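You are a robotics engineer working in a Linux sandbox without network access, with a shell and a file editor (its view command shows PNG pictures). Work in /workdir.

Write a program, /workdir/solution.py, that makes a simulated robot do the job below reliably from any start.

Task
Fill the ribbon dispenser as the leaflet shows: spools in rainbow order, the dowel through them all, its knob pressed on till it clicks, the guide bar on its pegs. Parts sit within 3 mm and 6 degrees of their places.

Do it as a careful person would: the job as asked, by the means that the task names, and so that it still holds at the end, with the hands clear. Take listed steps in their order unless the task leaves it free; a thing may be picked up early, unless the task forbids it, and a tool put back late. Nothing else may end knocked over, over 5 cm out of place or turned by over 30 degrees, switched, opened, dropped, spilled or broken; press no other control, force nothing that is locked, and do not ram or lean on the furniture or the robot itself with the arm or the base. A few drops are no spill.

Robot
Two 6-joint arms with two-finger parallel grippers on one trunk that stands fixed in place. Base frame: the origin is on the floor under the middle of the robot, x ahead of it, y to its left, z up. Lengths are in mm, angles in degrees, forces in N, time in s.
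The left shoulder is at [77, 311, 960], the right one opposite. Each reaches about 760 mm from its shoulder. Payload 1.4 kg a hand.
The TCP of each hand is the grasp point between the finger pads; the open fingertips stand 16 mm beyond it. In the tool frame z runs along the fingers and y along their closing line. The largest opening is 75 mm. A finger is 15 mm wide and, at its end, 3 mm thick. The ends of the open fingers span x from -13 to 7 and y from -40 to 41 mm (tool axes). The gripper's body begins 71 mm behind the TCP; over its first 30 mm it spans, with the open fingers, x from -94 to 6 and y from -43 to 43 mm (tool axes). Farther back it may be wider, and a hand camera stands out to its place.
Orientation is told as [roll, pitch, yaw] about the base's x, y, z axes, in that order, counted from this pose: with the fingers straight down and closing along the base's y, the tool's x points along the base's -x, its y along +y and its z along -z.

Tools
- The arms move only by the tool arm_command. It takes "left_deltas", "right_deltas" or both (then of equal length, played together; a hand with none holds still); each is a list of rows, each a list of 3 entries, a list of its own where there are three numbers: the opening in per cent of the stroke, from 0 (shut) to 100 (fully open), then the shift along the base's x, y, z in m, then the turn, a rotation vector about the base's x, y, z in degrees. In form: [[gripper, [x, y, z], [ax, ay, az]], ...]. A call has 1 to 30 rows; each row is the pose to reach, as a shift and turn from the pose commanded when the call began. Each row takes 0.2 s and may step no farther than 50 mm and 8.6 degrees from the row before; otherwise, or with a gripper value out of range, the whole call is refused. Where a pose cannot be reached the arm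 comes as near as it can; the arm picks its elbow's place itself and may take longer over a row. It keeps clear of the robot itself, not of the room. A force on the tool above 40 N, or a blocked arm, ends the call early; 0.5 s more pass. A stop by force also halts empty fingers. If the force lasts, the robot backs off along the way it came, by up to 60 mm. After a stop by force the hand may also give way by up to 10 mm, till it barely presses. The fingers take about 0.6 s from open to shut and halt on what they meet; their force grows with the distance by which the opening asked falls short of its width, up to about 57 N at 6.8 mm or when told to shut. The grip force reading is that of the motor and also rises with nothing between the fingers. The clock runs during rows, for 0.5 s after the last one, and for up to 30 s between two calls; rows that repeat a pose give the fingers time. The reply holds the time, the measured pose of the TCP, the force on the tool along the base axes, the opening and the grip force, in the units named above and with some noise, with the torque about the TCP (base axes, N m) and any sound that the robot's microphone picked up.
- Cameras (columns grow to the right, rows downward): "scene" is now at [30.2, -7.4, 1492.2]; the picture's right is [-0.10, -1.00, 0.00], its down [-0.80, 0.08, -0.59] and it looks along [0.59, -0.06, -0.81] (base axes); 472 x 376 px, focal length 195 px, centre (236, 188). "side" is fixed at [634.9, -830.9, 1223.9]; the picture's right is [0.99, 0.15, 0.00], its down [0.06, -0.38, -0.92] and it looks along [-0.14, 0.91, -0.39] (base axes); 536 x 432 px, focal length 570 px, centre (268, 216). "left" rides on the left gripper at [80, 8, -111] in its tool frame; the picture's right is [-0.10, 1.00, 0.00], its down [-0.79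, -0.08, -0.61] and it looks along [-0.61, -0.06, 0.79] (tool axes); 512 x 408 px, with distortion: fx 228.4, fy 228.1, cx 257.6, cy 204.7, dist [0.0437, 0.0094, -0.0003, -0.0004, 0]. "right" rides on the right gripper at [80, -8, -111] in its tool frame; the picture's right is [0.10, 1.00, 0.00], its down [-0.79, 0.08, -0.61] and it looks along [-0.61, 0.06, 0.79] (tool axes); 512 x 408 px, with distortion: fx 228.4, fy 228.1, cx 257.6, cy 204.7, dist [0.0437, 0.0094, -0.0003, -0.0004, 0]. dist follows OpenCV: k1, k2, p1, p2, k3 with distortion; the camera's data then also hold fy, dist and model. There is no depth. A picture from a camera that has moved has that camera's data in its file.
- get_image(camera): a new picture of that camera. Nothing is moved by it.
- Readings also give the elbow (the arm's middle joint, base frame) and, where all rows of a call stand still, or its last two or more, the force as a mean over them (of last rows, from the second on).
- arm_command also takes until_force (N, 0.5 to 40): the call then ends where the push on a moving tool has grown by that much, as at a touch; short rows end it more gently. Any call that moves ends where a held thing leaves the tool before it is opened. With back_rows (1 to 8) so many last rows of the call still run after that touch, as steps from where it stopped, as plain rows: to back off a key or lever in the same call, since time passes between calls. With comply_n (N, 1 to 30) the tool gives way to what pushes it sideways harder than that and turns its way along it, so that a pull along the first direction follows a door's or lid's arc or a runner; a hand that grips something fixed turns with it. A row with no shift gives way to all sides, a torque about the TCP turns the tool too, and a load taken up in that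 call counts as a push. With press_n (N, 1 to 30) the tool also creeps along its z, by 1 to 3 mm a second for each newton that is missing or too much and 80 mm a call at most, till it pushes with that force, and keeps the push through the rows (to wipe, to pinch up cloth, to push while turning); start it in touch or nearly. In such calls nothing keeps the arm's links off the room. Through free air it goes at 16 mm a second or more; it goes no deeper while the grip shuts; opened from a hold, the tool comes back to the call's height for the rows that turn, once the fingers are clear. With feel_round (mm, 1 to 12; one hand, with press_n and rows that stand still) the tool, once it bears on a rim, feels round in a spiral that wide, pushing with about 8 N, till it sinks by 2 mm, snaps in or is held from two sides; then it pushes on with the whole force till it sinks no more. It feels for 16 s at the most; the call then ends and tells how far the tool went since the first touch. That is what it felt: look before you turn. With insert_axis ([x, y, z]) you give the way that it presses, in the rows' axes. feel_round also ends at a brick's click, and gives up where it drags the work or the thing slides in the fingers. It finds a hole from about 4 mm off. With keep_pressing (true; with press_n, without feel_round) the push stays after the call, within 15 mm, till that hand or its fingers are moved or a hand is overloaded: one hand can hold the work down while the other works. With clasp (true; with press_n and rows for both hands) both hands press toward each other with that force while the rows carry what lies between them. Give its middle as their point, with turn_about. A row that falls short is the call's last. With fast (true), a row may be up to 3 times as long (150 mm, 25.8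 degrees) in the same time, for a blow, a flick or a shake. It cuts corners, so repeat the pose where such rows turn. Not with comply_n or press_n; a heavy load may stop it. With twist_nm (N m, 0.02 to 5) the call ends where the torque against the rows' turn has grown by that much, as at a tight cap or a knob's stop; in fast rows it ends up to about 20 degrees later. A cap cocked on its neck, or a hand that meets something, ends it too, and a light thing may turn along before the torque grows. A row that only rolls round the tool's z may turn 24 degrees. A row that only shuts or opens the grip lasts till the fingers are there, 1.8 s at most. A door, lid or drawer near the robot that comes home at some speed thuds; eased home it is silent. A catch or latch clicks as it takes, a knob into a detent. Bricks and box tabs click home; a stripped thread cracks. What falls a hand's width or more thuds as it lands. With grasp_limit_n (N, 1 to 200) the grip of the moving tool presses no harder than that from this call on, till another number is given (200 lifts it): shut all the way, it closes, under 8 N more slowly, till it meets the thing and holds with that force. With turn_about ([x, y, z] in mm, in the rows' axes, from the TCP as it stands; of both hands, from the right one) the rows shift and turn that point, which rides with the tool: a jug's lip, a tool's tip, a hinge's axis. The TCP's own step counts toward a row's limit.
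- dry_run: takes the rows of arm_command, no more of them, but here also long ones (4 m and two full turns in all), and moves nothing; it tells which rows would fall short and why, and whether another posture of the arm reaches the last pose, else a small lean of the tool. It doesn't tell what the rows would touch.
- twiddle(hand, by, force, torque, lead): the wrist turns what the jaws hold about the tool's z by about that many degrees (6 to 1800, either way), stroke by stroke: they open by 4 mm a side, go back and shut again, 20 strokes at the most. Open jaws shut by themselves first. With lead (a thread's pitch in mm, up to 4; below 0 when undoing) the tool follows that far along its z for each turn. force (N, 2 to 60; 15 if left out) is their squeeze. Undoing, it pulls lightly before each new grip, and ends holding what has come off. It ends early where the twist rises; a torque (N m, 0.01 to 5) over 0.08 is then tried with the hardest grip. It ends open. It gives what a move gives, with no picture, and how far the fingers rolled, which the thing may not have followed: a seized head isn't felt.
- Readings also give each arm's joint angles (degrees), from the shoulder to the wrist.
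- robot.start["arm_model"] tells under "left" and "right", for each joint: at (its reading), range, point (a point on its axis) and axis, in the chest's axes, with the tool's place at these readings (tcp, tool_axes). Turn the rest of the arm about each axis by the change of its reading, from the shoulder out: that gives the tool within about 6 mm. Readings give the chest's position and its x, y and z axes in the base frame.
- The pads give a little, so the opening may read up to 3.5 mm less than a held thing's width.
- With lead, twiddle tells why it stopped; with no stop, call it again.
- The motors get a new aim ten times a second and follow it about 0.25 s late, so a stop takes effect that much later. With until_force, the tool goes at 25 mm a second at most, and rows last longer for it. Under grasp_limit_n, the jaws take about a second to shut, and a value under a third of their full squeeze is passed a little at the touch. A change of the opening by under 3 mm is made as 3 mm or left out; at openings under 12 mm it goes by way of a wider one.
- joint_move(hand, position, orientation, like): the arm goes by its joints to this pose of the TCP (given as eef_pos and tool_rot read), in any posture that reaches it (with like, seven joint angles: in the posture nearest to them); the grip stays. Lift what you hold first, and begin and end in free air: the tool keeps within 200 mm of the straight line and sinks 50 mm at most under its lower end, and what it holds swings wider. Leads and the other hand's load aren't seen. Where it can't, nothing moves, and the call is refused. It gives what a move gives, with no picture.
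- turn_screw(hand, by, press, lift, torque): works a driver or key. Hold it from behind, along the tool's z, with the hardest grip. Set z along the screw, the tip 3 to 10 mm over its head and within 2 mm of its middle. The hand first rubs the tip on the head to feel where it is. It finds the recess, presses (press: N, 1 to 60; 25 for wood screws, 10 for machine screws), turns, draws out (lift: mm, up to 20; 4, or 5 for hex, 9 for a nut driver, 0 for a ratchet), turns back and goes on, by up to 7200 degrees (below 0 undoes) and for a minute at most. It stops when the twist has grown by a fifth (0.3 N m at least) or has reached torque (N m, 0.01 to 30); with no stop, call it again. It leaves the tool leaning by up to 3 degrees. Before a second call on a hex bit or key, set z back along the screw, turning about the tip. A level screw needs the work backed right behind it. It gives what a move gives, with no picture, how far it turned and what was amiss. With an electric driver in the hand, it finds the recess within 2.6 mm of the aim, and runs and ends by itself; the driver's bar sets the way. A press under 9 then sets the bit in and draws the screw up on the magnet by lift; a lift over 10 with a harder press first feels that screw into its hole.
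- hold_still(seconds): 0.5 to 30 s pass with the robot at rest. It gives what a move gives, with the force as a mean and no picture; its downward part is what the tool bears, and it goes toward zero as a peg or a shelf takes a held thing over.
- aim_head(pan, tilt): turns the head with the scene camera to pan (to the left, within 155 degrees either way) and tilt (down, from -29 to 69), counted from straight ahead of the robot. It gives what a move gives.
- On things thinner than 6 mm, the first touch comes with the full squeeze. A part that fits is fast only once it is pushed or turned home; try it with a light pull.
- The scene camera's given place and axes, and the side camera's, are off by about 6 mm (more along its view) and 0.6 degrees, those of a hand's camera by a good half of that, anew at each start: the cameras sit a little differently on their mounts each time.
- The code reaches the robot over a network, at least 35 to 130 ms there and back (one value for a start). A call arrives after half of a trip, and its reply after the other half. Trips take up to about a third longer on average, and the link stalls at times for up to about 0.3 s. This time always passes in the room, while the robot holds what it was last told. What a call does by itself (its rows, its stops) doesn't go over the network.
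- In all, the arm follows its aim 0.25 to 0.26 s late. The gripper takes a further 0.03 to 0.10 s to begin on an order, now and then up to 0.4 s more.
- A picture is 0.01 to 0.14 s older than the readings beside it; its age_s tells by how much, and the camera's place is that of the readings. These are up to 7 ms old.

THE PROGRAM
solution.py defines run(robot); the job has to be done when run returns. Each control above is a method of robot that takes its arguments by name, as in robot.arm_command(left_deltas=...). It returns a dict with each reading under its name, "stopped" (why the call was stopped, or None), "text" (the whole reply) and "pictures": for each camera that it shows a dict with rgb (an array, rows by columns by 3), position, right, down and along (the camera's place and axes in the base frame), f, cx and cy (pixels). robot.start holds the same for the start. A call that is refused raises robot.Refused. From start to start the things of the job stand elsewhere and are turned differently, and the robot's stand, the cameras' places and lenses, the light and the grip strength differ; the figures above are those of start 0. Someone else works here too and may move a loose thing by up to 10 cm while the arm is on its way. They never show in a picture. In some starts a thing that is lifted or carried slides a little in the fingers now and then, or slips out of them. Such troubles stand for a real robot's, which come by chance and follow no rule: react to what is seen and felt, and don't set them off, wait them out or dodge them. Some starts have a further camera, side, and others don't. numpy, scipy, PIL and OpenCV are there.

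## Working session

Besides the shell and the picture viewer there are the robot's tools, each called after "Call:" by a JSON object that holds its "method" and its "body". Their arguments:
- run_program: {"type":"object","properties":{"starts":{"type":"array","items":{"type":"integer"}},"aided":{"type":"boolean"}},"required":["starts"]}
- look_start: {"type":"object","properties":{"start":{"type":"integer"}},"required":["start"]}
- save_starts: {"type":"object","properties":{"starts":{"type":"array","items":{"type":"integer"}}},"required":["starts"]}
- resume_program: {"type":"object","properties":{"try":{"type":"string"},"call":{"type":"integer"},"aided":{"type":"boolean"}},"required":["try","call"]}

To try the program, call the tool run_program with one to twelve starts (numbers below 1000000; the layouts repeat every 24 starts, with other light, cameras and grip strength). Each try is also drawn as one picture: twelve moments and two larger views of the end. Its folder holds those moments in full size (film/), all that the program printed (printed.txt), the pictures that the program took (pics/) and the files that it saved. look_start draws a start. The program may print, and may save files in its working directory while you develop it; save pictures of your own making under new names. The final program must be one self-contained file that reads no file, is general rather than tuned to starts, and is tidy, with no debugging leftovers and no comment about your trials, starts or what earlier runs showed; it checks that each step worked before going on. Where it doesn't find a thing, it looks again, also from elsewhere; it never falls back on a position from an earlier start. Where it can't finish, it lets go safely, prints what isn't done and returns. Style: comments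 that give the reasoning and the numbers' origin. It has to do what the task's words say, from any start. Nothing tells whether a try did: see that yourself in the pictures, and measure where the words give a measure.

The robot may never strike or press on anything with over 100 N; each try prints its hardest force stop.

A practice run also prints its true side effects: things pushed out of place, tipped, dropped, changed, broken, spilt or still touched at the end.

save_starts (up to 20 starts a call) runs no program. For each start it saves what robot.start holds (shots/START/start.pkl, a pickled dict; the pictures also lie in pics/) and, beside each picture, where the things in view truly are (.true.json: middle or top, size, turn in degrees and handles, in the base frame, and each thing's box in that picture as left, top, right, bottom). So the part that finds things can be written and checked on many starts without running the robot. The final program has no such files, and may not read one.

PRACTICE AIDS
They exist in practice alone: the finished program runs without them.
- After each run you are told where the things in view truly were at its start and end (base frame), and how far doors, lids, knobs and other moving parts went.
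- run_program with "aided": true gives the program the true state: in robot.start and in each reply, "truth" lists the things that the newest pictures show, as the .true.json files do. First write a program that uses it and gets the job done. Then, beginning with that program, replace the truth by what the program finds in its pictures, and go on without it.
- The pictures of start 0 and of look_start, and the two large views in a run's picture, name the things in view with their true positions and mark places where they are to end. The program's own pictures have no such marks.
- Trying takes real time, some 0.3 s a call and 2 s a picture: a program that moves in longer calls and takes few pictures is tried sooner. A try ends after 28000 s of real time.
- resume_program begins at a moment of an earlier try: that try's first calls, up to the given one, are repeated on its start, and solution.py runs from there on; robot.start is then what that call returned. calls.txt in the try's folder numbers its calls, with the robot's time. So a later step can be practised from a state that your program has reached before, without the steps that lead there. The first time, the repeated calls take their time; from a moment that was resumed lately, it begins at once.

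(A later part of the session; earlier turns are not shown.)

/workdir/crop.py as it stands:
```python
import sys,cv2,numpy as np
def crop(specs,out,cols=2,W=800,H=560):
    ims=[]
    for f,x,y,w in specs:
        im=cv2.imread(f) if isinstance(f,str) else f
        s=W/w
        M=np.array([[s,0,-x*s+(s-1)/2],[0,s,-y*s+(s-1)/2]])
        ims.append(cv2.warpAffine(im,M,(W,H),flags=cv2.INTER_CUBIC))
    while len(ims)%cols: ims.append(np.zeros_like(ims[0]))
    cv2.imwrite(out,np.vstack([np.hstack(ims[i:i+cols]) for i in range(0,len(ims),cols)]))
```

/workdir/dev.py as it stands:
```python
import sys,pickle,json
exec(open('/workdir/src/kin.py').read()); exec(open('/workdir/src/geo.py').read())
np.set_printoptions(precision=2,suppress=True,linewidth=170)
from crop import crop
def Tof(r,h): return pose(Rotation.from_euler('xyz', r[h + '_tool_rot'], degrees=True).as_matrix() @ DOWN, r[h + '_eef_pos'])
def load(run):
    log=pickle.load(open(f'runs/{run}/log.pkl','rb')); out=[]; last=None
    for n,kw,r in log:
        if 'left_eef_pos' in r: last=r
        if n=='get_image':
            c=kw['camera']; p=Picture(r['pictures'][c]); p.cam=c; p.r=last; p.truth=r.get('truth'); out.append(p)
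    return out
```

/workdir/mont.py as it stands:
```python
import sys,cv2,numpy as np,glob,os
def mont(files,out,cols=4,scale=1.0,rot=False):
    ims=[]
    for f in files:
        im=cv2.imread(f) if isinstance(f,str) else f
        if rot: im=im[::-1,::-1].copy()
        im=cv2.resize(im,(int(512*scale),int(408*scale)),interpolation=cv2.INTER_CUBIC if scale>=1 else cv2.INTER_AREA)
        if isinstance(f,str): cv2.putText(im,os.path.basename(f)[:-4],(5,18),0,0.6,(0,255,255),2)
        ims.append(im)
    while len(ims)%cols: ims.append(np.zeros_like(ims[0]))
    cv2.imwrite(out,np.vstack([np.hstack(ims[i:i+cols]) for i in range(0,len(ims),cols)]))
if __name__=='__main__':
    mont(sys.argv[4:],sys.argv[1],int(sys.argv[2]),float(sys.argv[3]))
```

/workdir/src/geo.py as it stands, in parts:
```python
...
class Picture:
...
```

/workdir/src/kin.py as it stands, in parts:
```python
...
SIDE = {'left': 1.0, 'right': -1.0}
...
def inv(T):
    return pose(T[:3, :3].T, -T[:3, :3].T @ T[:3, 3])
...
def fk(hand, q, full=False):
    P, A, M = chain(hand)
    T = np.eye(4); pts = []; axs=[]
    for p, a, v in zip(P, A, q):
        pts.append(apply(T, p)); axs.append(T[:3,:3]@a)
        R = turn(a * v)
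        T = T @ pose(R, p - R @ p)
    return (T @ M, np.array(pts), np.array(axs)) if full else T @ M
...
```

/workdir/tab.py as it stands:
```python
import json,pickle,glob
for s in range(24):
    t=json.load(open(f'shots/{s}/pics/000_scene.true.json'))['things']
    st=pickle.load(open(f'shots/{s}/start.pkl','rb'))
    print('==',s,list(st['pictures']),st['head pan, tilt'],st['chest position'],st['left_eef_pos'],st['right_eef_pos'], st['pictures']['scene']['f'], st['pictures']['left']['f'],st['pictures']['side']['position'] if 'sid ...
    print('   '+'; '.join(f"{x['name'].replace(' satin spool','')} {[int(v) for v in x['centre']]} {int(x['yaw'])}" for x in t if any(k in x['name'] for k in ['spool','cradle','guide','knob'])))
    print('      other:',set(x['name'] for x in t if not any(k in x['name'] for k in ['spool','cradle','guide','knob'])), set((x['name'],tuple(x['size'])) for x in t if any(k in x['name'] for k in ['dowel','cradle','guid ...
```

View /workdir/pics/g.png

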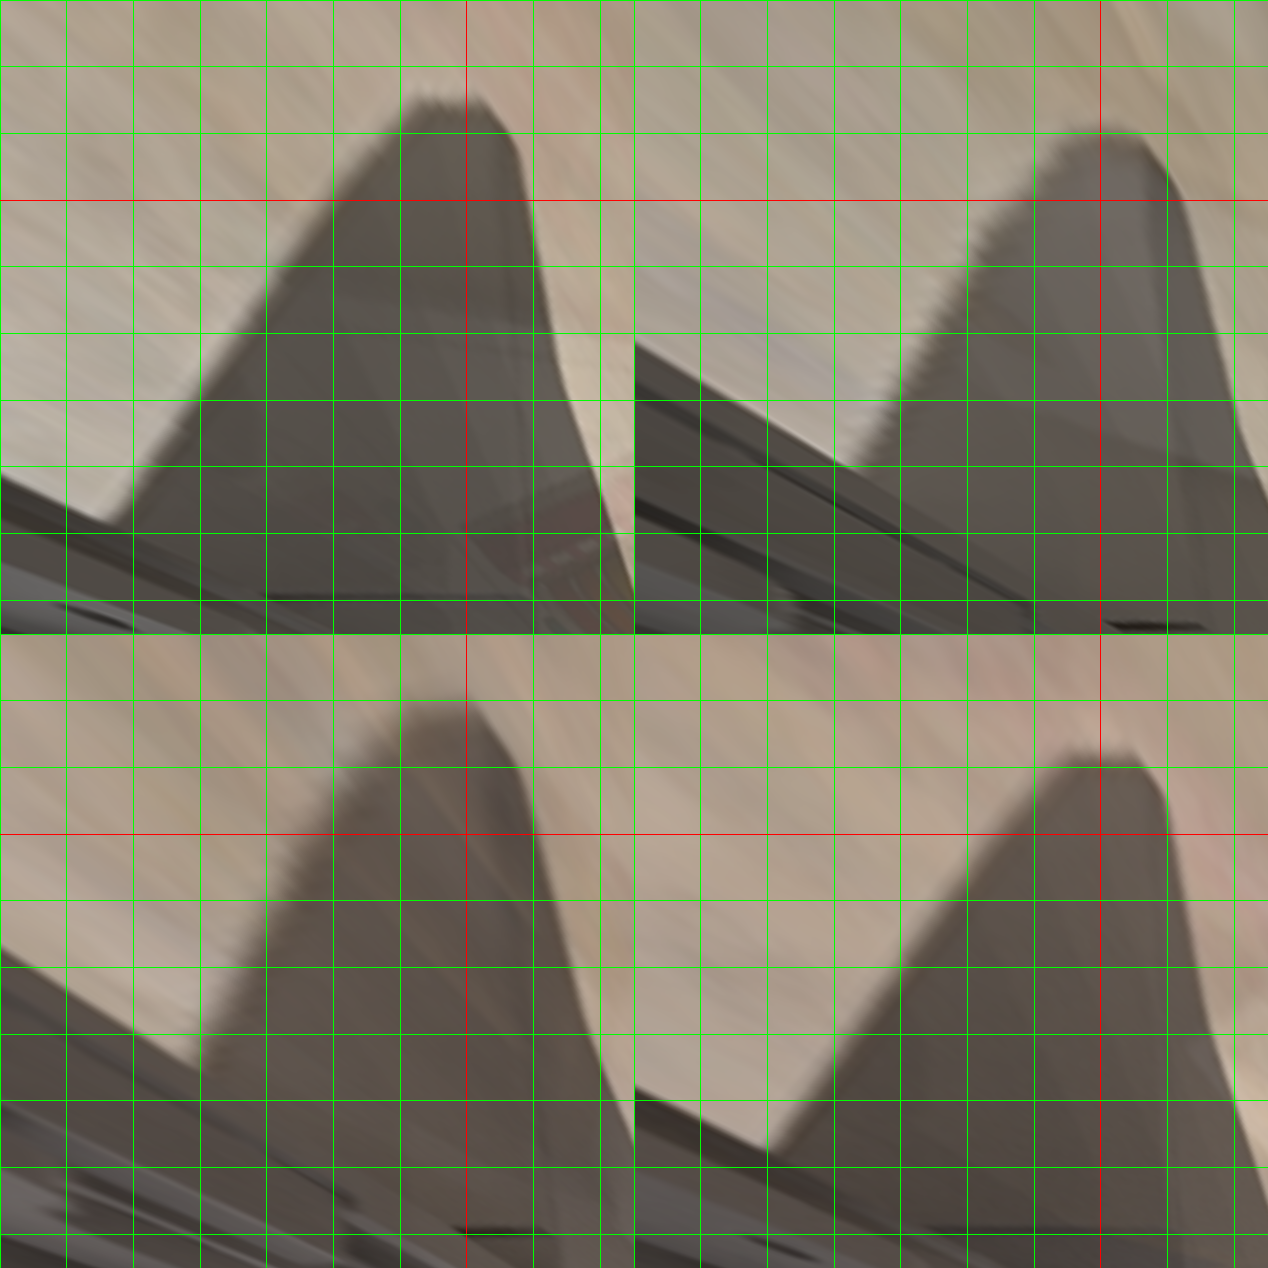

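View /workdir/pics/mean_left.png

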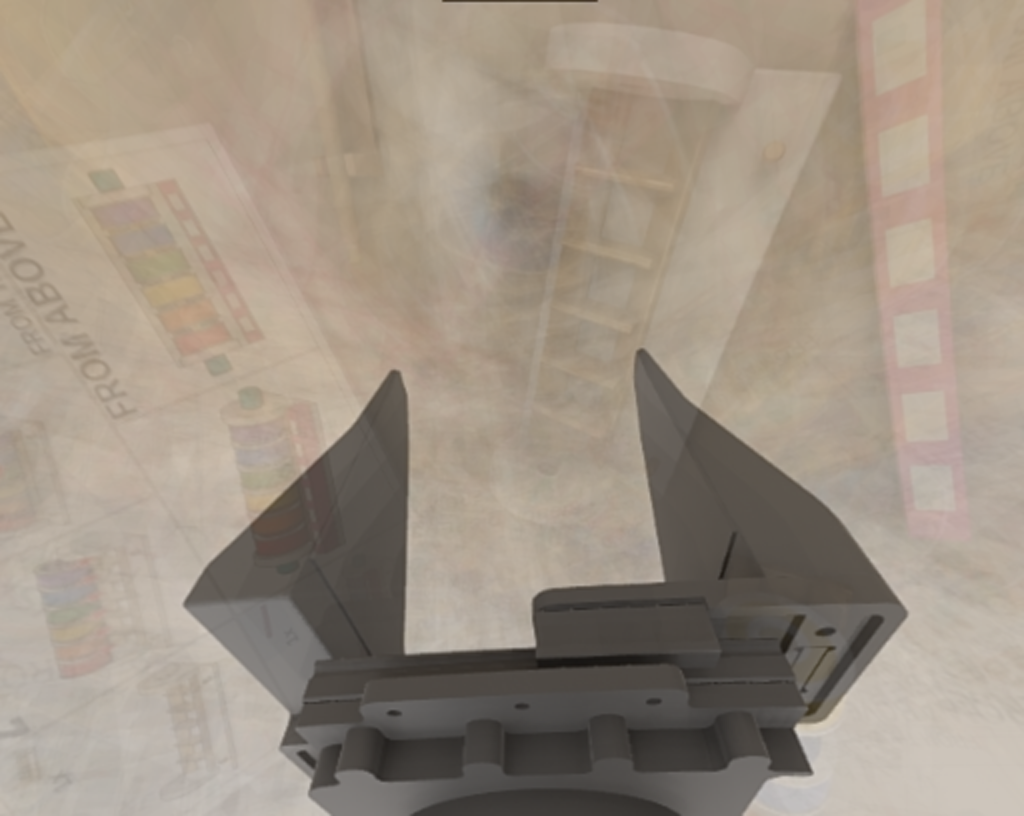

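```bash
cd /workdir; cat > t.py <<'E'
from dev import *
from mont import mont
fs=[]
for s in range(24):
    r=pickle.load(open(f'shots/{s}/start.pkl','rb'))
    o=[]
    for h in SIDE:
        p=Picture(r['pictures'][h]); T=Tof(r,h); M=inv(T)@p.told
        o+= [*M[:3,3], *M[:3,2], p.K[0,0], *p.rgb.shape[:2]]
        if s==0: print(r['pictures'][h].keys(), r['pictures'][h]['right'], r['pictures'][h]['position'])
        e=inv(fk(h,np.delete(r[h+'_joint angles'],2)))@T
    t=json.load(open(f'shots/{s}/pics/000_scene.true.json'))
    print(s,np.array(o),r['chest position'],e[:3,3],r['head pan, tilt'],r['pictures']['scene']['rgb'].shape)
    if s<8: fs.append(r['pictures']['left' if s%2 else 'right']['rgb'][...,::-1])
print(t)
mont(fs,'pics/g.png',4,0.8)
E
python3 t.py; python3 tab.py
```

```text
dict_keys(['position', 'right', 'down', 'along', 'f', 'cx', 'cy', 'fy', 'dist', 'model', 'age_s', 'rgb']) [0.1  1.   0.01] [ 180.   472.2 1073.5]
dict_keys(['position', 'right', 'down', 'along', 'f', 'cx', 'cy', 'fy', 'dist', 'model', 'age_s', 'rgb']) [-0.1   1.   -0.01] [ 185.  -468.6 1072.4]
0 [  80.48    8.19 -110.96   -0.61   -0.06    0.79  228.4   408.    512.     80.19   -8.99 -110.24   -0.61    0.06    0.79  228.4   408.    512.  ] [-0.2, -0.0, 960.0] [ 0.01  0.05 -0.05] [-5.5, 54.0] (376, 472, 3)
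1 [  80.7     8.12 -111.16   -0.61   -0.06    0.79  228.4   408.    512.     79.67   -7.86 -110.27   -0.61    0.06    0.79  228.4   408.    512.  ] [-0.1, -0.1, 959.9] [-0.04 -0.   -0.06] [12.5, 60.3] (376, 472, 3)
2 [  80.34    8.19 -110.99   -0.61   -0.06    0.79  228.4   408.    512.     81.2    -8.79 -110.08   -0.61    0.06    0.79  228.4   408.    512.  ] [0.1, 0.1, 960.1] [-0.45 -0.01 -0.29] [43.4, 55.4] (376, 472, 3)
3 [  79.92    7.74 -111.5    -0.61   -0.06    0.79  228.4   408.    512.     81.65   -7.91 -110.62   -0.61    0.06    0.79  228.4   408.    512.  ] [-0.0, 0.1, 960.0] [0.14 0.2  0.11] [2.5, 56.4] (376, 472, 3)
4 [  79.95    8.02 -110.96   -0.61   -0.06    0.79  228.4   408.    512.     80.9    -7.08 -110.26   -0.61    0.06    0.79  228.4   408.    512.  ] [-0.1, 0.0, 960.2] [ 0.22 -0.41 -0.02] [38.3, 59.1] (376, 472, 3)
5 [  80.62    7.75 -111.01   -0.61   -0.06    0.79  228.4   408.    512.     79.57   -6.75 -110.27   -0.61    0.06    0.79  228.4   408.    512.  ] [-0.0, 0.0, 960.0] [ 0.21 -0.34  0.13] [12.3, 47.6] (376, 472, 3)
6 [  79.96    8.04 -111.49   -0.61   -0.06    0.79  228.4   408.    512.     81.76   -8.06 -110.02   -0.61    0.06    0.79  228.4   408.    512.  ] [-0.2, -0.1, 959.8] [0.03 0.23 0.15] [37.4, 61.8] (376, 472, 3)
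7 [  80.72    7.75 -111.31   -0.61   -0.06    0.79  228.4   408.    512.     79.35   -8.87 -109.94   -0.61    0.06    0.79  228.4   408.    512.  ] [-0.2, -0.0, 960.1] [-0.24  0.26 -0.  ] [34.2, 61.7] (376, 472, 3)
8 [  80.82    8.14 -111.     -0.61   -0.06    0.79  228.4   408.    512.     80.09   -8.99 -110.01   -0.61    0.06    0.79  228.4   408.    512.  ] [-0.2, 0.2, 960.0] [ 0.19 -0.09  0.2 ] [-1.9, 57.8] (376, 472, 3)
9 [  80.13    8.16 -111.52   -0.61   -0.06    0.79  228.4   408.    512.     81.28   -8.67 -110.24   -0.61    0.06    0.79  228.4   408.    512.  ] [-0.0, -0.0, 959.9] [-0.04  0.16  0.23] [8.5, 55.9] (376, 472, 3)
10 [  80.47    7.8  -111.39   -0.61   -0.06    0.79  228.4   408.    512.     79.87   -6.91 -110.07   -0.61    0.06    0.79  228.4   408.    512.  ] [-0.0, -0.1, 960.2] [ 0.03 -0.05  0.  ] [-2.1, 52.3] (376, 472, 3)
11 [  80.42    8.15 -111.23   -0.61   -0.06    0.79  228.4   408.    512.     79.8    -9.08 -110.15   -0.61    0.06    0.79  228.4   408.    512.  ] [-0.0, -0.0, 959.8] [0.09 0.25 0.09] [23.3, 53.8] (376, 472, 3)
12 [  80.85    7.9  -111.2    -0.61   -0.06    0.79  228.4   408.    512.     78.91   -8.15 -110.25   -0.61    0.06    0.79  228.4   408.    512.  ] [0.1, 0.2, 960.1] [-0.09  0.03  0.06] [12.3, 51.2] (376, 472, 3)
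13 [  80.3     7.69 -111.04   -0.61   -0.06    0.79  228.4   408.    512.     81.18   -7.02 -110.21   -0.61    0.06    0.79  228.4   408.    512.  ] [-0.0, -0.0, 960.1] [-0.05  0.29  0.29] [13.8, 50.0] (376, 472, 3)
14 [  80.34    8.28 -110.98   -0.61   -0.06    0.79  228.4   408.    512.     80.97   -9.2  -110.39   -0.61    0.06    0.79  228.4   408.    512.  ] [0.0, -0.1, 960.1] [ 0.01  0.11 -0.02] [10.0, 68.1] (376, 472, 3)
15 [  80.1     8.07 -111.15   -0.61   -0.06    0.79  228.4   408.    512.     81.89   -8.33 -110.08   -0.61    0.06    0.79  228.4   408.    512.  ] [-0.2, 0.1, 960.0] [ 0.15 -0.09  0.05] [4.1, 55.5] (376, 472, 3)
16 [  80.66    8.16 -111.3    -0.61   -0.06    0.79  228.4   408.    512.     79.06   -8.22 -109.82   -0.61    0.06    0.79  228.4   408.    512.  ] [0.2, 0.1, 960.1] [-0.08 -0.13 -0.26] [51.0, 45.5] (376, 472, 3)
17 [  80.7     8.24 -111.04   -0.61   -0.06    0.79  228.4   408.    512.     79.1    -8.98 -110.16   -0.61    0.06    0.79  228.4   408.    512.  ] [-0.1, 0.1, 960.0] [0.21 0.17 0.38] [36.3, 56.9] (376, 472, 3)
18 [  80.77    8.05 -110.98   -0.61   -0.06    0.79  228.4   408.    512.     79.34   -7.82 -110.14   -0.61    0.06    0.79  228.4   408.    512.  ] [0.0, -0.1, 960.0] [0.18 0.14 0.38] [48.5, 59.4] (376, 472, 3)
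19 [  80.63    7.66 -111.22   -0.61   -0.06    0.79  228.4   408.    512.     79.09   -6.91 -110.05   -0.61    0.06    0.79  228.4   408.    512.  ] [-0.1, 0.1, 960.0] [ 0.   -0.16 -0.06] [21.0, 53.2] (376, 472, 3)
20 [  80.12    7.89 -111.37   -0.61   -0.06    0.79  228.4   408.    512.     81.57   -7.69 -110.14   -0.61    0.06    0.79  228.4   408.    512.  ] [0.1, 0.2, 959.9] [-0.32 -0.35 -0.29] [20.0, 54.7] (376, 472, 3)
21 [  80.4     8.09 -110.97   -0.61   -0.06    0.79  228.4   408.    512.     80.39   -9.12 -110.06   -0.61    0.06    0.79  228.4   408.    512.  ] [-0.1, -0.0, 959.8] [-0.07  0.08  0.08] [4.0, 57.1] (376, 472, 3)
22 [  80.8     7.91 -111.07   -0.61   -0.06    0.79  228.4   408.    512.     78.99   -7.62 -110.09   -0.61    0.06    0.79  228.4   408.    512.  ] [0.0, -0.1, 960.0] [0.07 0.22 0.15] [11.5, 57.6] (376, 472, 3)
23 [  80.15    7.93 -111.03   -0.61   -0.06    0.79  228.4   408.    512.     81.47   -8.34 -110.08   -0.61    0.06    0.79  228.4   408.    512.  ] [0.1, -0.1, 959.9] [-0.15 -0.12  0.01] [35.3, 59.6] (376, 472, 3)
{'time_s': 0.0, 'things': [{'name': 'dispenser cradle', 'centre': [389.0, 375.0, 773.0], 'size': [184.0, 90.0, 67.0], 'yaw': -43.0, 'tilt': 0, 'foot_top_z': [740.0, 807.0], 'box': [195, 154, 247, 187]}, {'name': 'red satin spool', 'centre': [585.0, 185.0, 774.0], 'size': [54.0, 54.0, 22.0], 'yaw': -145.0, 'tilt': 90, 'foot_top_z': [747.0, 801.0], 'box': [286, 151, 295, 165]}, {'name': 'orange satin spool', 'centre': [144.0, 527.0, 774.0], 'size': [54.0, 54.0, 22.0], 'yaw': -125.0, 'tilt': 90, 'foot_top_z': [747.0, 801.0]}, {'name': 'yellow satin spool', 'centre': [233.0, 465.0, 774.0], 'size': [54.0, 54.0, 22.0], 'yaw': 55.0, 'tilt': 90, 'foot_top_z': [747.0, 801.0], 'box': [170, 177, 180, 193]}, {'name': 'green satin spool',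 'centre': [554.0, 229.0, 774.0], 'size': [54.0, 54.0, 22.0], 'yaw': 35.0, 'tilt': 90, 'foot_top_z': [747.0, 801.0], 'box': [273, 151, 281, 165]}, {'name': 'blue satin spool', 'centre': [189.0, 496.0, 774.0], 'size': [54.0, 54.0, 22.0], 'yaw': -125.0, 'tilt': 90, 'foot_top_z': [747.0, 801.0]}, {'name': 'purple satin spool', 'centre': [616.0, 140.0, 774.0], 'size': [54.0, 54.0, 22.0], 'yaw': 35.0, 'tilt': 90, 'foot_top_z': [747.0, 801.0], 'box': [300, 151, 309, 165]}, {'name': 'spool dowel', 'centre': [700.0, 370.0, 759.0], 'size': [22.0, 22.0, 216.0], 'yaw': -6.0, 'tilt': 90, 'foot_top_z': [748.0, 770.0], 'box': [242, 115, 288, 131]}, {'name': 'guide bar', 'centre': [372.0, 292.0, 750.0], 'size': [184.0, 16.0, 20.0], 'yaw': -49.0, 'tilt': 0, 'foot_top_z': [740.0, 760.0], 'box': [211, 181, 261, 191]}, {'name': 'end knob', 'centre': [316.0, 600.0, 750.0], 'size': [22.0, 22.0, 20.0], 'yaw': -39.0, 'tilt': 0, 'foot_top_z': [740.0, 760.0], 'box': [163, 154, 169, 161]}, {'name': 'spool holder', 'centre': [189.0, 496.0, 749.0], 'size': [156.0, 52.0, 17.0], 'yaw': -35.0, 'tilt': 0, 'foot_top_z': [740.0, 757.0], 'box': [163, 181, 185, 198]}, {'name': 'ribbon dispenser leaflet', 'centre': [593.0, 660.0, 873.0], 'size': [420.0, 193.0, 265.0], 'yaw': -32.0, 'tilt': 0, 'foot_top_z': [740.0, 1005.0], 'box': [150, 38, 249, 141]}, {'name': 'spool holder', 'centre': [585.0, 185.0, 749.0], 'size': [156.0, 52.0, 17.0], 'yaw': -55.0, 'tilt': 0, 'foot_top_z': [740.0, 757.0], 'box': [269, 156, 310, 169]}]}
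== 0 ['scene', 'right', 'left', 'side'] [-5.5, 54.0] [-0.2, -0.0, 960.0] [260.3, 465.7, 962.3] [265.4, -461.1, 962.2] 194.8 228.4 [ 634.9 -830.9 1223.9]
   dispenser cradle [554, 48, 773] -107; red [529, -202, 774] -166; orange [478, 309, 774] -180; yellow [478, 201, 774] 0; green [516, -150, 774] 13; blue [478, 255, 774] 180; purple [541, -255, 774] 13; spool dowel [710, -91, 759] -68; guide bar [456, 40, 750] -76; end knob [599, 302, 750] 172; spool holder [478, 255, 749] -90; spool holder [529, -202, 749] -77
      other: {'grooved post', 'post stand'} {('spool holder', (156.0, 52.0, 17.0)), ('dispenser cradle', (184.0, 90.0, 67.0)), ('spool dowel', (22.0, 22.0, 216.0)), ('guide bar', (184.0, 16.0, 20.0)), ('red satin spool', (54.0, 54.0, 22.0)), ('end knob', (22.0, 22.0, 20.0))}
== 1 ['scene', 'right', 'left', 'side'] [12.5, 60.3] [-0.1, -0.1, 959.9] [308.4, 245.0, 1020.5] [296.9, -403.2, 958.6] 239.1 228.4 [ -31.5 -725.5 1119.5]
   dispenser cradle [498, 187, 773] -86; red [491, -77, 774] -157; orange [443, 445, 774] 177; yellow [436, 337, 774] -3; green [470, -27, 774] 23; blue [440, 391, 774] 176; purple [512, -126, 774] 23; spool dowel [675, 4, 759] -47; guide bar [424, 123, 750] -85; end knob [597, 491, 750] -51; spool holder [440, 391, 749] -93
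      other: {'crown frame', 'grooved post', 'post stand'} {('spool holder', (156.0, 52.0, 17.0)), ('dispenser cradle', (184.0, 90.0, 67.0)), ('spool dowel', (22.0, 22.0, 216.0)), ('guide bar', (184.0, 16.0, 20.0)), ('red satin spool', (54.0, 54.0, 22.0)), ('end knob', (22.0, 22.0, 20.0))}
== 2 ['scene', 'right', 'left', 'side'] [43.4, 55.4] [0.1, 0.1, 960.1] [70.4, 661.8, 954.7] [270.7, 30.7, 963.9] 244.8 228.4 [ 747.6 -367.3 1260.5]
   dispenser cradle [368, 359, 773] -30; red [569, 200, 774] -146; orange [62, 558, 774] -150; yellow [116, 464, 774] 30; green [539, 245, 774] 34; blue [89, 511, 774] -151; purple [599, 155, 774] 34; spool dowel [588, 383, 759] -10; guide bar [398, 243, 750] -43; end knob [125, 681, 750] -164; spool holder [89, 511, 749] -60; spool holder [569, 200, 749] -56
      other: {'ribbon dispenser leaflet'} {('spool holder', (156.0, 52.0, 17.0)), ('dispenser cradle', (184.0, 90.0, 67.0)), ('spool dowel', (22.0, 22.0, 216.0)), ('guide bar', (184.0, 16.0, 20.0)), ('red satin spool', (54.0, 54.0, 22.0)), ('end knob', (22.0, 22.0, 20.0))}
== 3 ['scene', 'right', 'left', 'side'] [2.5, 56.4] [-0.0, 0.1, 960.0] [297.1, 149.7, 1014.6] [316.4, -107.7, 963.4] 216.7 228.4 [ 340.1 -820.3 1114.8]
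   dispenser cradle [538, 92, 773] -73; red [529, -188, 774] -170; orange [448, 347, 774] -172; yellow [463, 240, 774] 8; green [520, -135, 774] 9; blue [455, 293, 774] -172; purple [538, -241, 774] 9; spool dowel [723, -181, 759] -40; guide bar [471, 69, 750] -84; end knob [726, 312, 750] -67; spool holder [529, -188, 749] -81; spool holder [455, 293, 749] -82
      other: set() {('spool holder', (156.0, 52.0, 17.0)), ('dispenser cradle', (184.0, 90.0, 67.0)), ('spool dowel', (22.0, 22.0, 216.0)), ('guide bar', (184.0, 16.0, 20.0)), ('red satin spool', (54.0, 54.0, 22.0)), ('end knob', (22.0, 22.0, 20.0))}
== 4 ['scene', 'right', 'left', 'side'] [38.3, 59.1] [-0.1, 0.0, 960.2] [310.1, 370.9, 963.3] [271.0, 24.0, 963.5] 234.7 228.4 [1131.4  -72.9 1267.9]
   dispenser cradle [431, 370, 773] -44; red [665, 210, 774] -111; orange [125, 501, 774] -98; yellow [232, 485, 774] 82; green [615, 229, 774] 69; blue [178, 493, 774] -98; purple [716, 191, 774] 69; spool dowel [686, 366, 759] 0; guide bar [389, 304, 750] -36; end knob [328, 601, 750] -140; spool holder [178, 493, 749] -8; spool holder [665, 210, 749] -21
      other: {'ribbon dispenser leaflet', 'dowel rest'} {('spool holder', (156.0, 52.0, 17.0)), ('dispenser cradle', (184.0, 90.0, 67.0)), ('spool dowel', (22.0, 22.0, 216.0)), ('guide bar', (184.0, 16.0, 20.0)), ('red satin spool', (54.0, 54.0, 22.0)), ('dowel rest', (130.0, 32.0, 22.0)), ('end knob', (22.0, 22.0, 20.0))}
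== 5 ['scene', 'right', 'left', 'side'] [12.3, 47.6] [-0.0, 0.0, 960.0] [345.6, 191.2, 963.3] [281.9, -428.2, 960.2] 201.9 228.4 [ 394.2 -859.3 1120.7]
   dispenser cradle [520, 144, 773] -63; red [515, -164, 774] -143; orange [425, 395, 774] -178; yellow [429, 287, 774] 2; green [483, -121, 774] 37; blue [427, 341, 774] -178; purple [548, -207, 774] 37; spool dowel [660, -67, 759] -41; guide bar [426, 100, 750] -58; end knob [542, 295, 750] -139; spool holder [427, 341, 749] -88; spool holder [515, -164, 749] -53
      other: {'grooved post', 'post stand'} {('spool holder', (156.0, 52.0, 17.0)), ('dispenser cradle', (184.0, 90.0, 67.0)), ('spool dowel', (22.0, 22.0, 216.0)), ('guide bar', (184.0, 16.0, 20.0)), ('red satin spool', (54.0, 54.0, 22.0)), ('end knob', (22.0, 22.0, 20.0))}
== 6 ['scene', 'right', 'left', 'side'] [37.4, 61.8] [-0.2, -0.1, 959.8] [266.7, 289.3, 962.9] [314.9, -347.2, 959.7] 239.4 228.4 [ 789.6 -679.8 1233.2]
   dispenser cradle [425, 357, 773] -24; red [615, 180, 774] -93; orange [213, 517, 774] -161; yellow [249, 415, 774] 19; green [561, 184, 774] 86; blue [231, 466, 774] -161; purple [669, 177, 774] 86; spool dowel [668, 318, 759] -7; guide bar [369, 230, 750] -15; end knob [290, 579, 750] 21; spool holder [231, 466, 749] -71; spool holder [615, 180, 749] -4
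      other: set() {('spool holder', (156.0, 52.0, 17.0)), ('dispenser cradle', (184.0, 90.0, 67.0)), ('spool dowel', (22.0, 22.0, 216.0)), ('guide bar', (184.0, 16.0, 20.0)), ('red satin spool', (54.0, 54.0, 22.0)), ('end knob', (22.0, 22.0, 20.0))}
== 7 ['scene', 'right', 'left', 'side'] [34.2, 61.7] [-0.2, -0.0, 960.1] [272.6, 322.2, 962.9] [316.8, -347.8, 986.5] 198.2 228.4 [ 717.8 -740.8 1174. ]
   dispenser cradle [438, 340, 773] -58; red [616, 135, 774] -129; orange [199, 496, 774] -137; yellow [272, 416, 774] 43; green [575, 170, 774] 51; blue [235, 456, 774] -137; purple [658, 101, 774] 51; spool dowel [697, 327, 759] 2; guide bar [351, 250, 750] -36; end knob [281, 570, 750] 147; spool holder [235, 456, 749] -47; spool holder [616, 135, 749] -39
      other: set() {('spool holder', (156.0, 52.0, 17.0)), ('dispenser cradle', (184.0, 90.0, 67.0)), ('spool dowel', (22.0, 22.0, 216.0)), ('guide bar', (184.0, 16.0, 20.0)), ('red satin spool', (54.0, 54.0, 22.0)), ('end knob', (22.0, 22.0, 20.0))}
== 8 ['scene', 'right', 'left', 'side'] [-1.9, 57.8] [-0.2, 0.2, 960.0] [289.0, 166.1, 1023.6] [266.4, -459.0, 964.2] 211.5 228.4 [ 879.4 -776.6 1230. ]
   dispenser cradle [569, 48, 773] -86; red [529, -179, 774] 173; orange [431, 263, 774] -140; yellow [500, 180, 774] 40; green [536, -125, 774] -7; blue [465, 221, 774] -140; purple [522, -232, 774] -7; spool dowel [745, -130, 759] -44; guide bar [470, 65, 750] -58; end knob [374, 178, 750] -99; spool holder [465, 221, 749] -50; spool holder [529, -179, 749] -97
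      other: {'grooved post', 'post stand'} {('spool holder', (156.0, 52.0, 17.0)), ('dispenser cradle', (184.0, 90.0, 67.0)), ('spool dowel', (22.0, 22.0, 216.0)), ('guide bar', (184.0, 16.0, 20.0)), ('red satin spool', (54.0, 54.0, 22.0)), ('end knob', (22.0, 22.0, 20.0))}
== 9 ['scene', 'right', 'left', 'side'] [8.5, 55.9] [-0.0, -0.0, 959.9] [300.2, 146.8, 963.7] [271.6, -453.0, 962.4] 240.7 228.4 [ 459.1 -883.4 1220. ]
   dispenser cradle [563, 98, 773] -61; red [551, -198, 774] -162; orange [474, 343, 774] 176; yellow [466, 235, 774] -4; green [535, -146, 774] 18; blue [470, 289, 774] 176; purple [567, -249, 774] 18; spool dowel [750, -81, 759] -33; guide bar [500, 30, 750] -51; end knob [379, 421, 750] -109; spool holder [470, 289, 749] -94; spool holder [551, -198, 749] -72
      other: {'grooved post', 'post stand'} {('spool holder', (156.0, 52.0, 17.0)), ('dispenser cradle', (184.0, 90.0, 67.0)), ('spool dowel', (22.0, 22.0, 216.0)), ('guide bar', (184.0, 16.0, 20.0)), ('red satin spool', (54.0, 54.0, 22.0)), ('end knob', (22.0, 22.0, 20.0))}
== 10 ['scene', 'right', 'left', 'side'] [-2.1, 52.3] [-0.0, -0.1, 960.2] [259.4, 464.4, 963.1] [262.5, -459.7, 1019.5] 233.2 228.4 [ 259.7 -902.5 1174.4]
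   dispenser cradle [553, 22, 773] -63; red [526, -178, 774] 180; orange [437, 291, 774] -147; yellow [495, 200, 774] 33; green [526, -124, 774] -1; blue [466, 245, 774] -147; purple [525, -232, 774] -1; spool dowel [750, -133, 759] -44; guide bar [453, 49, 750] -80; end knob [584, 356, 750] 57; spool holder [466, 245, 749] -57
      other: {'grooved post'} {('spool holder', (156.0, 52.0, 17.0)), ('dispenser cradle', (184.0, 90.0, 67.0)), ('spool dowel', (22.0, 22.0, 216.0)), ('guide bar', (184.0, 16.0, 20.0)), ('red satin spool', (54.0, 54.0, 22.0)), ('end knob', (22.0, 22.0, 20.0))}
== 11 ['scene', 'right', 'left', 'side'] [23.3, 53.8] [-0.0, -0.0, 959.8] [342.3, 197.5, 963.6] [290.4, -416.0, 962.8] 209.7 228.4 [1163.7 -876.9 1427.8]
   dispenser cradle [516, 156, 773] -88; red [517, -117, 774] 158; orange [391, 404, 774] -157; yellow [434, 305, 774] 23; green [538, -67, 774] -22; blue [412, 354, 774] -157; purple [497, -167, 774] -22; spool dowel [724, -29, 759] -38; guide bar [439, 131, 750] -84; end knob [525, 512, 750] 3; spool holder [412, 354, 749] -67
      other: {'crown frame', 'grooved post', 'post stand'} {('spool holder', (156.0, 52.0, 17.0)), ('dispenser cradle', (184.0, 90.0, 67.0)), ('spool dowel', (22.0, 22.0, 216.0)), ('guide bar', (184.0, 16.0, 20.0)), ('red satin spool', (54.0, 54.0, 22.0)), ('end knob', (22.0, 22.0, 20.0))}
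== 12 ['scene', 'right', 'left', 'side'] [12.3, 51.2] [0.1, 0.2, 960.1] [299.2, 150.0, 963.5] [263.0, -457.7, 1014.6] 215.4 228.4 [ 662.4 -810.6 1205.8]
   dispenser cradle [479, 101, 773] -73; red [523, -226, 774] -149; orange [371, 355, 774] -147; yellow [430, 264, 774] 33; green [495, -180, 774] 31; blue [400, 310, 774] -147; purple [550, -273, 774] 30; spool dowel [603, -112, 759] -48; guide bar [412, -69, 750] 124; end knob [303, 424, 750] 32; spool holder [400, 310, 749] -57; spool holder [523, -226, 749] -60
      other: {'grooved post', 'post stand'} {('spool holder', (156.0, 52.0, 17.0)), ('dispenser cradle', (184.0, 90.0, 67.0)), ('spool dowel', (22.0, 22.0, 216.0)), ('guide bar', (184.0, 16.0, 20.0)), ('red satin spool', (54.0, 54.0, 22.0)), ('end knob', (22.0, 22.0, 20.0))}
== 13 ['scene', 'right', 'left', 'side'] [13.8, 50.0] [-0.0, -0.0, 960.1] [265.1, 462.6, 961.7] [261.2, -465.5, 961.6] 188.9 228.4 [ 1026.6 -1017.5  1406.6]
   dispenser cradle [540, 52, 773] -82; red [537, -201, 774] -152; orange [443, 295, 774] -172; yellow [458, 188, 774] 8; green [512, -154, 774] 27; blue [451, 242, 774] -172; purple [562, -249, 774] 27; spool dowel [695, -136, 759] -26; guide bar [477, -27, 750] -93; end knob [506, 415, 750] 4; spool holder [451, 242, 749] -82; spool holder [537, -201, 749] -63
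      other: {'grooved post'} {('spool holder', (156.0, 52.0, 17.0)), ('dispenser cradle', (184.0, 90.0, 67.0)), ('spool dowel', (22.0, 22.0, 216.0)), ('guide bar', (184.0, 16.0, 20.0)), ('red satin spool', (54.0, 54.0, 22.0)), ('end knob', (22.0, 22.0, 20.0))}
== 14 ['scene', 'right', 'left', 'side'] [10.0, 68.1] [0.0, -0.1, 960.1] [303.4, 140.7, 964.0] [269.5, -452.1, 961.6] 200.3 228.4 [ 1128.4 -1012.1  1198.9]
   dispenser cradle [511, 68, 773] -57; red [469, -195, 774] -160; orange [388, 360, 774] -166; yellow [414, 255, 774] 14; green [450, -144, 774] 20; blue [401, 308, 774] -166; purple [487, -246, 774] 20; spool dowel [681, -161, 759] -57; guide bar [403, 31, 750] -50; end knob [522, 329, 750] 89; spool holder [401, 308, 749] -76; spool holder [469, -195, 749] -70
      other: {'grooved post', 'post stand'} {('spool holder', (156.0, 52.0, 17.0)), ('dispenser cradle', (184.0, 90.0, 67.0)), ('spool dowel', (22.0, 22.0, 216.0)), ('guide bar', (184.0, 16.0, 20.0)), ('red satin spool', (54.0, 54.0, 22.0)), ('end knob', (22.0, 22.0, 20.0))}
== 15 ['scene', 'right', 'left', 'side'] [4.1, 55.5] [-0.2, 0.1, 960.0] [297.6, 149.9, 1026.1] [283.2, -438.7, 963.0] 234.7 228.4 [  276.  -1230.5  1174.8]
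   dispenser cradle [527, 137, 773] -53; red [531, -162, 774] -177; orange [393, 372, 774] -133; yellow [472, 298, 774] 47; green [528, -108, 774] 3; blue [432, 335, 774] -133; purple [534, -216, 774] 3; spool dowel [732, -115, 759] -34; guide bar [496, 53, 750] -43; end knob [495, 412, 750] 65; spool holder [432, 335, 749] -43
      other: {'crown frame', 'grooved post', 'post stand'} {('spool holder', (156.0, 52.0, 17.0)), ('dispenser cradle', (184.0, 90.0, 67.0)), ('spool dowel', (22.0, 22.0, 216.0)), ('guide bar', (184.0, 16.0, 20.0)), ('red satin spool', (54.0, 54.0, 22.0)), ('end knob', (22.0, 22.0, 20.0))}
== 16 ['scene', 'right', 'left', 'side'] [51.0, 45.5] [0.2, 0.1, 960.1] [245.8, 344.5, 1005.7] [273.0, 17.2, 963.9] 187.6 228.4 [ 879.2 -326.4 1221. ]
   dispenser cradle [376, 406, 773] -20; red [512, 224, 774] -95; yellow [153, 497, 774] 78; green [458, 229, 774] 84; blue [101, 508, 774] -102; purple [566, 219, 774] 84; spool dowel [651, 386, 759] 19; guide bar [298, 366, 750] -28; end knob [211, 550, 750] 97; spool holder [101, 508, 749] -12; spool holder [512, 224, 749] -6
      other: set() {('spool holder', (156.0, 52.0, 17.0)), ('dispenser cradle', (184.0, 90.0, 67.0)), ('spool dowel', (22.0, 22.0, 216.0)), ('guide bar', (184.0, 16.0, 20.0)), ('red satin spool', (54.0, 54.0, 22.0)), ('end knob', (22.0, 22.0, 20.0))}
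== 17 ['scene', 'right', 'left', 'side'] [36.3, 56.9] [-0.1, 0.1, 960.0] [272.6, 325.3, 1003.9] [269.8, 37.4, 962.4] 203.8 228.4 [ 842.6 -375.6 1176.1]
   dispenser cradle [398, 398, 773] -22; red [555, 193, 774] -126; orange [201, 550, 774] -105; yellow [305, 521, 774] 75; green [512, 224, 774] 54; blue [253, 535, 774] -105; purple [599, 161, 774] 54; spool dowel [656, 333, 759] 8; guide bar [368, 302, 750] -20; end knob [219, 619, 750] 116; spool holder [253, 535, 749] -15; spool holder [555, 193, 749] -36
      other: set() {('spool holder', (156.0, 52.0, 17.0)), ('dispenser cradle', (184.0, 90.0, 67.0)), ('spool dowel', (22.0, 22.0, 216.0)), ('guide bar', (184.0, 16.0, 20.0)), ('red satin spool', (54.0, 54.0, 22.0)), ('end knob', (22.0, 22.0, 20.0))}
== 18 ['scene', 'right', 'left', 'side'] [48.5, 59.4] [0.0, -0.1, 960.0] [279.3, 323.8, 1023.7] [268.6, 48.7, 963.0] 194.2 228.4 [1258.3 -975.2 1209.1]
   dispenser cradle [427, 458, 773] -26; red [617, 260, 774] -135; orange [109, 551, 774] -90; yellow [217, 551, 774] 90; green [580, 299, 774] 44; blue [163, 551, 774] -90; purple [655, 222, 774] 44; spool dowel [669, 424, 759] -7; guide bar [261, 438, 750] -7; end knob [327, 576, 750] -27; spool holder [163, 551, 749] 0; spool holder [617, 260, 749] -46
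      other: set() {('spool holder', (156.0, 52.0, 17.0)), ('dispenser cradle', (184.0, 90.0, 67.0)), ('spool dowel', (22.0, 22.0, 216.0)), ('guide bar', (184.0, 16.0, 20.0)), ('red satin spool', (54.0, 54.0, 22.0)), ('end knob', (22.0, 22.0, 20.0))}
== 19 ['scene', 'right', 'left', 'side'] [21.0, 53.2] [-0.1, 0.1, 960.0] [284.2, 176.2, 1012.0] [293.2, -415.4, 961.9] 219.9 228.4 [ 499.2 -836.2 1152.2]
   dispenser cradle [530, 143, 773] -89; red [521, -109, 774] -143; orange [408, 441, 774] 173; yellow [395, 334, 774] -7; green [489, -66, 774] 37; blue [401, 388, 774] 173; purple [554, -152, 774] 37; spool dowel [686, -9, 759] -36; guide bar [430, 150, 750] -89; end knob [351, 275, 750] 176; spool holder [401, 388, 749] -97
      other: {'crown frame', 'grooved post', 'post stand'} {('spool holder', (156.0, 52.0, 17.0)), ('dispenser cradle', (184.0, 90.0, 67.0)), ('spool dowel', (22.0, 22.0, 216.0)), ('guide bar', (184.0, 16.0, 20.0)), ('red satin spool', (54.0, 54.0, 22.0)), ('end knob', (22.0, 22.0, 20.0))}
== 20 ['scene', 'right', 'left', 'side'] [20.0, 54.7] [0.1, 0.2, 959.9] [298.2, 149.1, 964.0] [278.8, -441.4, 962.4] 218.5 228.4 [ 586.5 -821.5 1285. ]
   dispenser cradle [480, 73, 773] -70; red [480, -147, 774] -131; orange [412, 336, 774] -136; yellow [486, 258, 774] 44; green [440, -111, 774] 48; blue [449, 297, 774] -136; purple [520, -183, 774] 48; spool dowel [684, -156, 759] -60; guide bar [376, 94, 750] -73; end knob [366, 441, 750] -62; spool holder [449, 297, 749] -46; spool holder [480, -147, 749] -42
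      other: {'grooved post', 'post stand'} {('spool holder', (156.0, 52.0, 17.0)), ('dispenser cradle', (184.0, 90.0, 67.0)), ('spool dowel', (22.0, 22.0, 216.0)), ('guide bar', (184.0, 16.0, 20.0)), ('red satin spool', (54.0, 54.0, 22.0)), ('end knob', (22.0, 22.0, 20.0))}
== 21 ['scene', 'right', 'left', 'side'] [4.0, 57.1] [-0.1, -0.0, 959.8] [338.9, 203.0, 963.4] [274.3, -444.9, 1010.4] 177.5 228.4 [  49.9 -833.  1088.1]
   dispenser cradle [537, 79, 773] -89; red [535, -169, 774] -159; orange [497, 387, 774] 157; yellow [456, 287, 774] -23; green [515, -119, 774] 21; blue [477, 337, 774] 157; purple [554, -220, 774] 21; spool dowel [685, -111, 759] -40; guide bar [475, 46, 750] -83; end knob [505, 228, 750] -55; spool holder [477, 337, 749] -113
      other: {'grooved post'} {('spool holder', (156.0, 52.0, 17.0)), ('dispenser cradle', (184.0, 90.0, 67.0)), ('spool dowel', (22.0, 22.0, 216.0)), ('guide bar', (184.0, 16.0, 20.0)), ('red satin spool', (54.0, 54.0, 22.0)), ('end knob', (22.0, 22.0, 20.0))}
== 22 ['scene', 'right', 'left', 'side'] [11.5, 57.6] [0.0, -0.1, 960.0] [308.2, 244.6, 964.1] [287.5, -425.3, 961.3] 182.2 228.4 [  30.  -786.6 1155.4]
   dispenser cradle [486, 124, 773] -94; red [528, -164, 774] -173; orange [375, 438, 774] -179; yellow [377, 330, 774] 1; green [522, -110, 774] 6; blue [376, 384, 774] -179; purple [534, -217, 774] 6; spool dowel [652, -29, 759] -25; guide bar [395, 136, 750] -81; end knob [578, 453, 750] 139; spool holder [376, 384, 749] -89
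      other: {'crown frame', 'grooved post', 'post stand'} {('spool holder', (156.0, 52.0, 17.0)), ('dispenser cradle', (184.0, 90.0, 67.0)), ('spool dowel', (22.0, 22.0, 216.0)), ('guide bar', (184.0, 16.0, 20.0)), ('red satin spool', (54.0, 54.0, 22.0)), ('end knob', (22.0, 22.0, 20.0))}
== 23 ['scene', 'right', 'left', 'side'] [35.3, 59.6] [0.1, -0.1, 959.9] [304.0, 383.1, 997.2] [316.4, -347.6, 960.9] 228.6 228.4 [1212.  -815.8 1306.5]
   dispenser cradle [389, 375, 773] -43; red [585, 185, 774] -145; orange [144, 527, 774] -125; yellow [233, 465, 774] 55; green [554, 229, 774] 35; blue [189, 496, 774] -125; purple [616, 140, 774] 35; spool dowel [700, 370, 759] -6; guide bar [372, 292, 750] -49; end knob [316, 600, 750] -39; spool holder [189, 496, 749] -35; spool holder [585, 185, 749] -55
      other: {'ribbon dispenser leaflet'} {('spool holder', (156.0, 52.0, 17.0)), ('dispenser cradle', (184.0, 90.0, 67.0)), ('spool dowel', (22.0, 22.0, 216.0)), ('guide bar', (184.0, 16.0, 20.0)), ('red satin spool', (54.0, 54.0, 22.0)), ('end knob', (22.0, 22.0, 20.0))}
```

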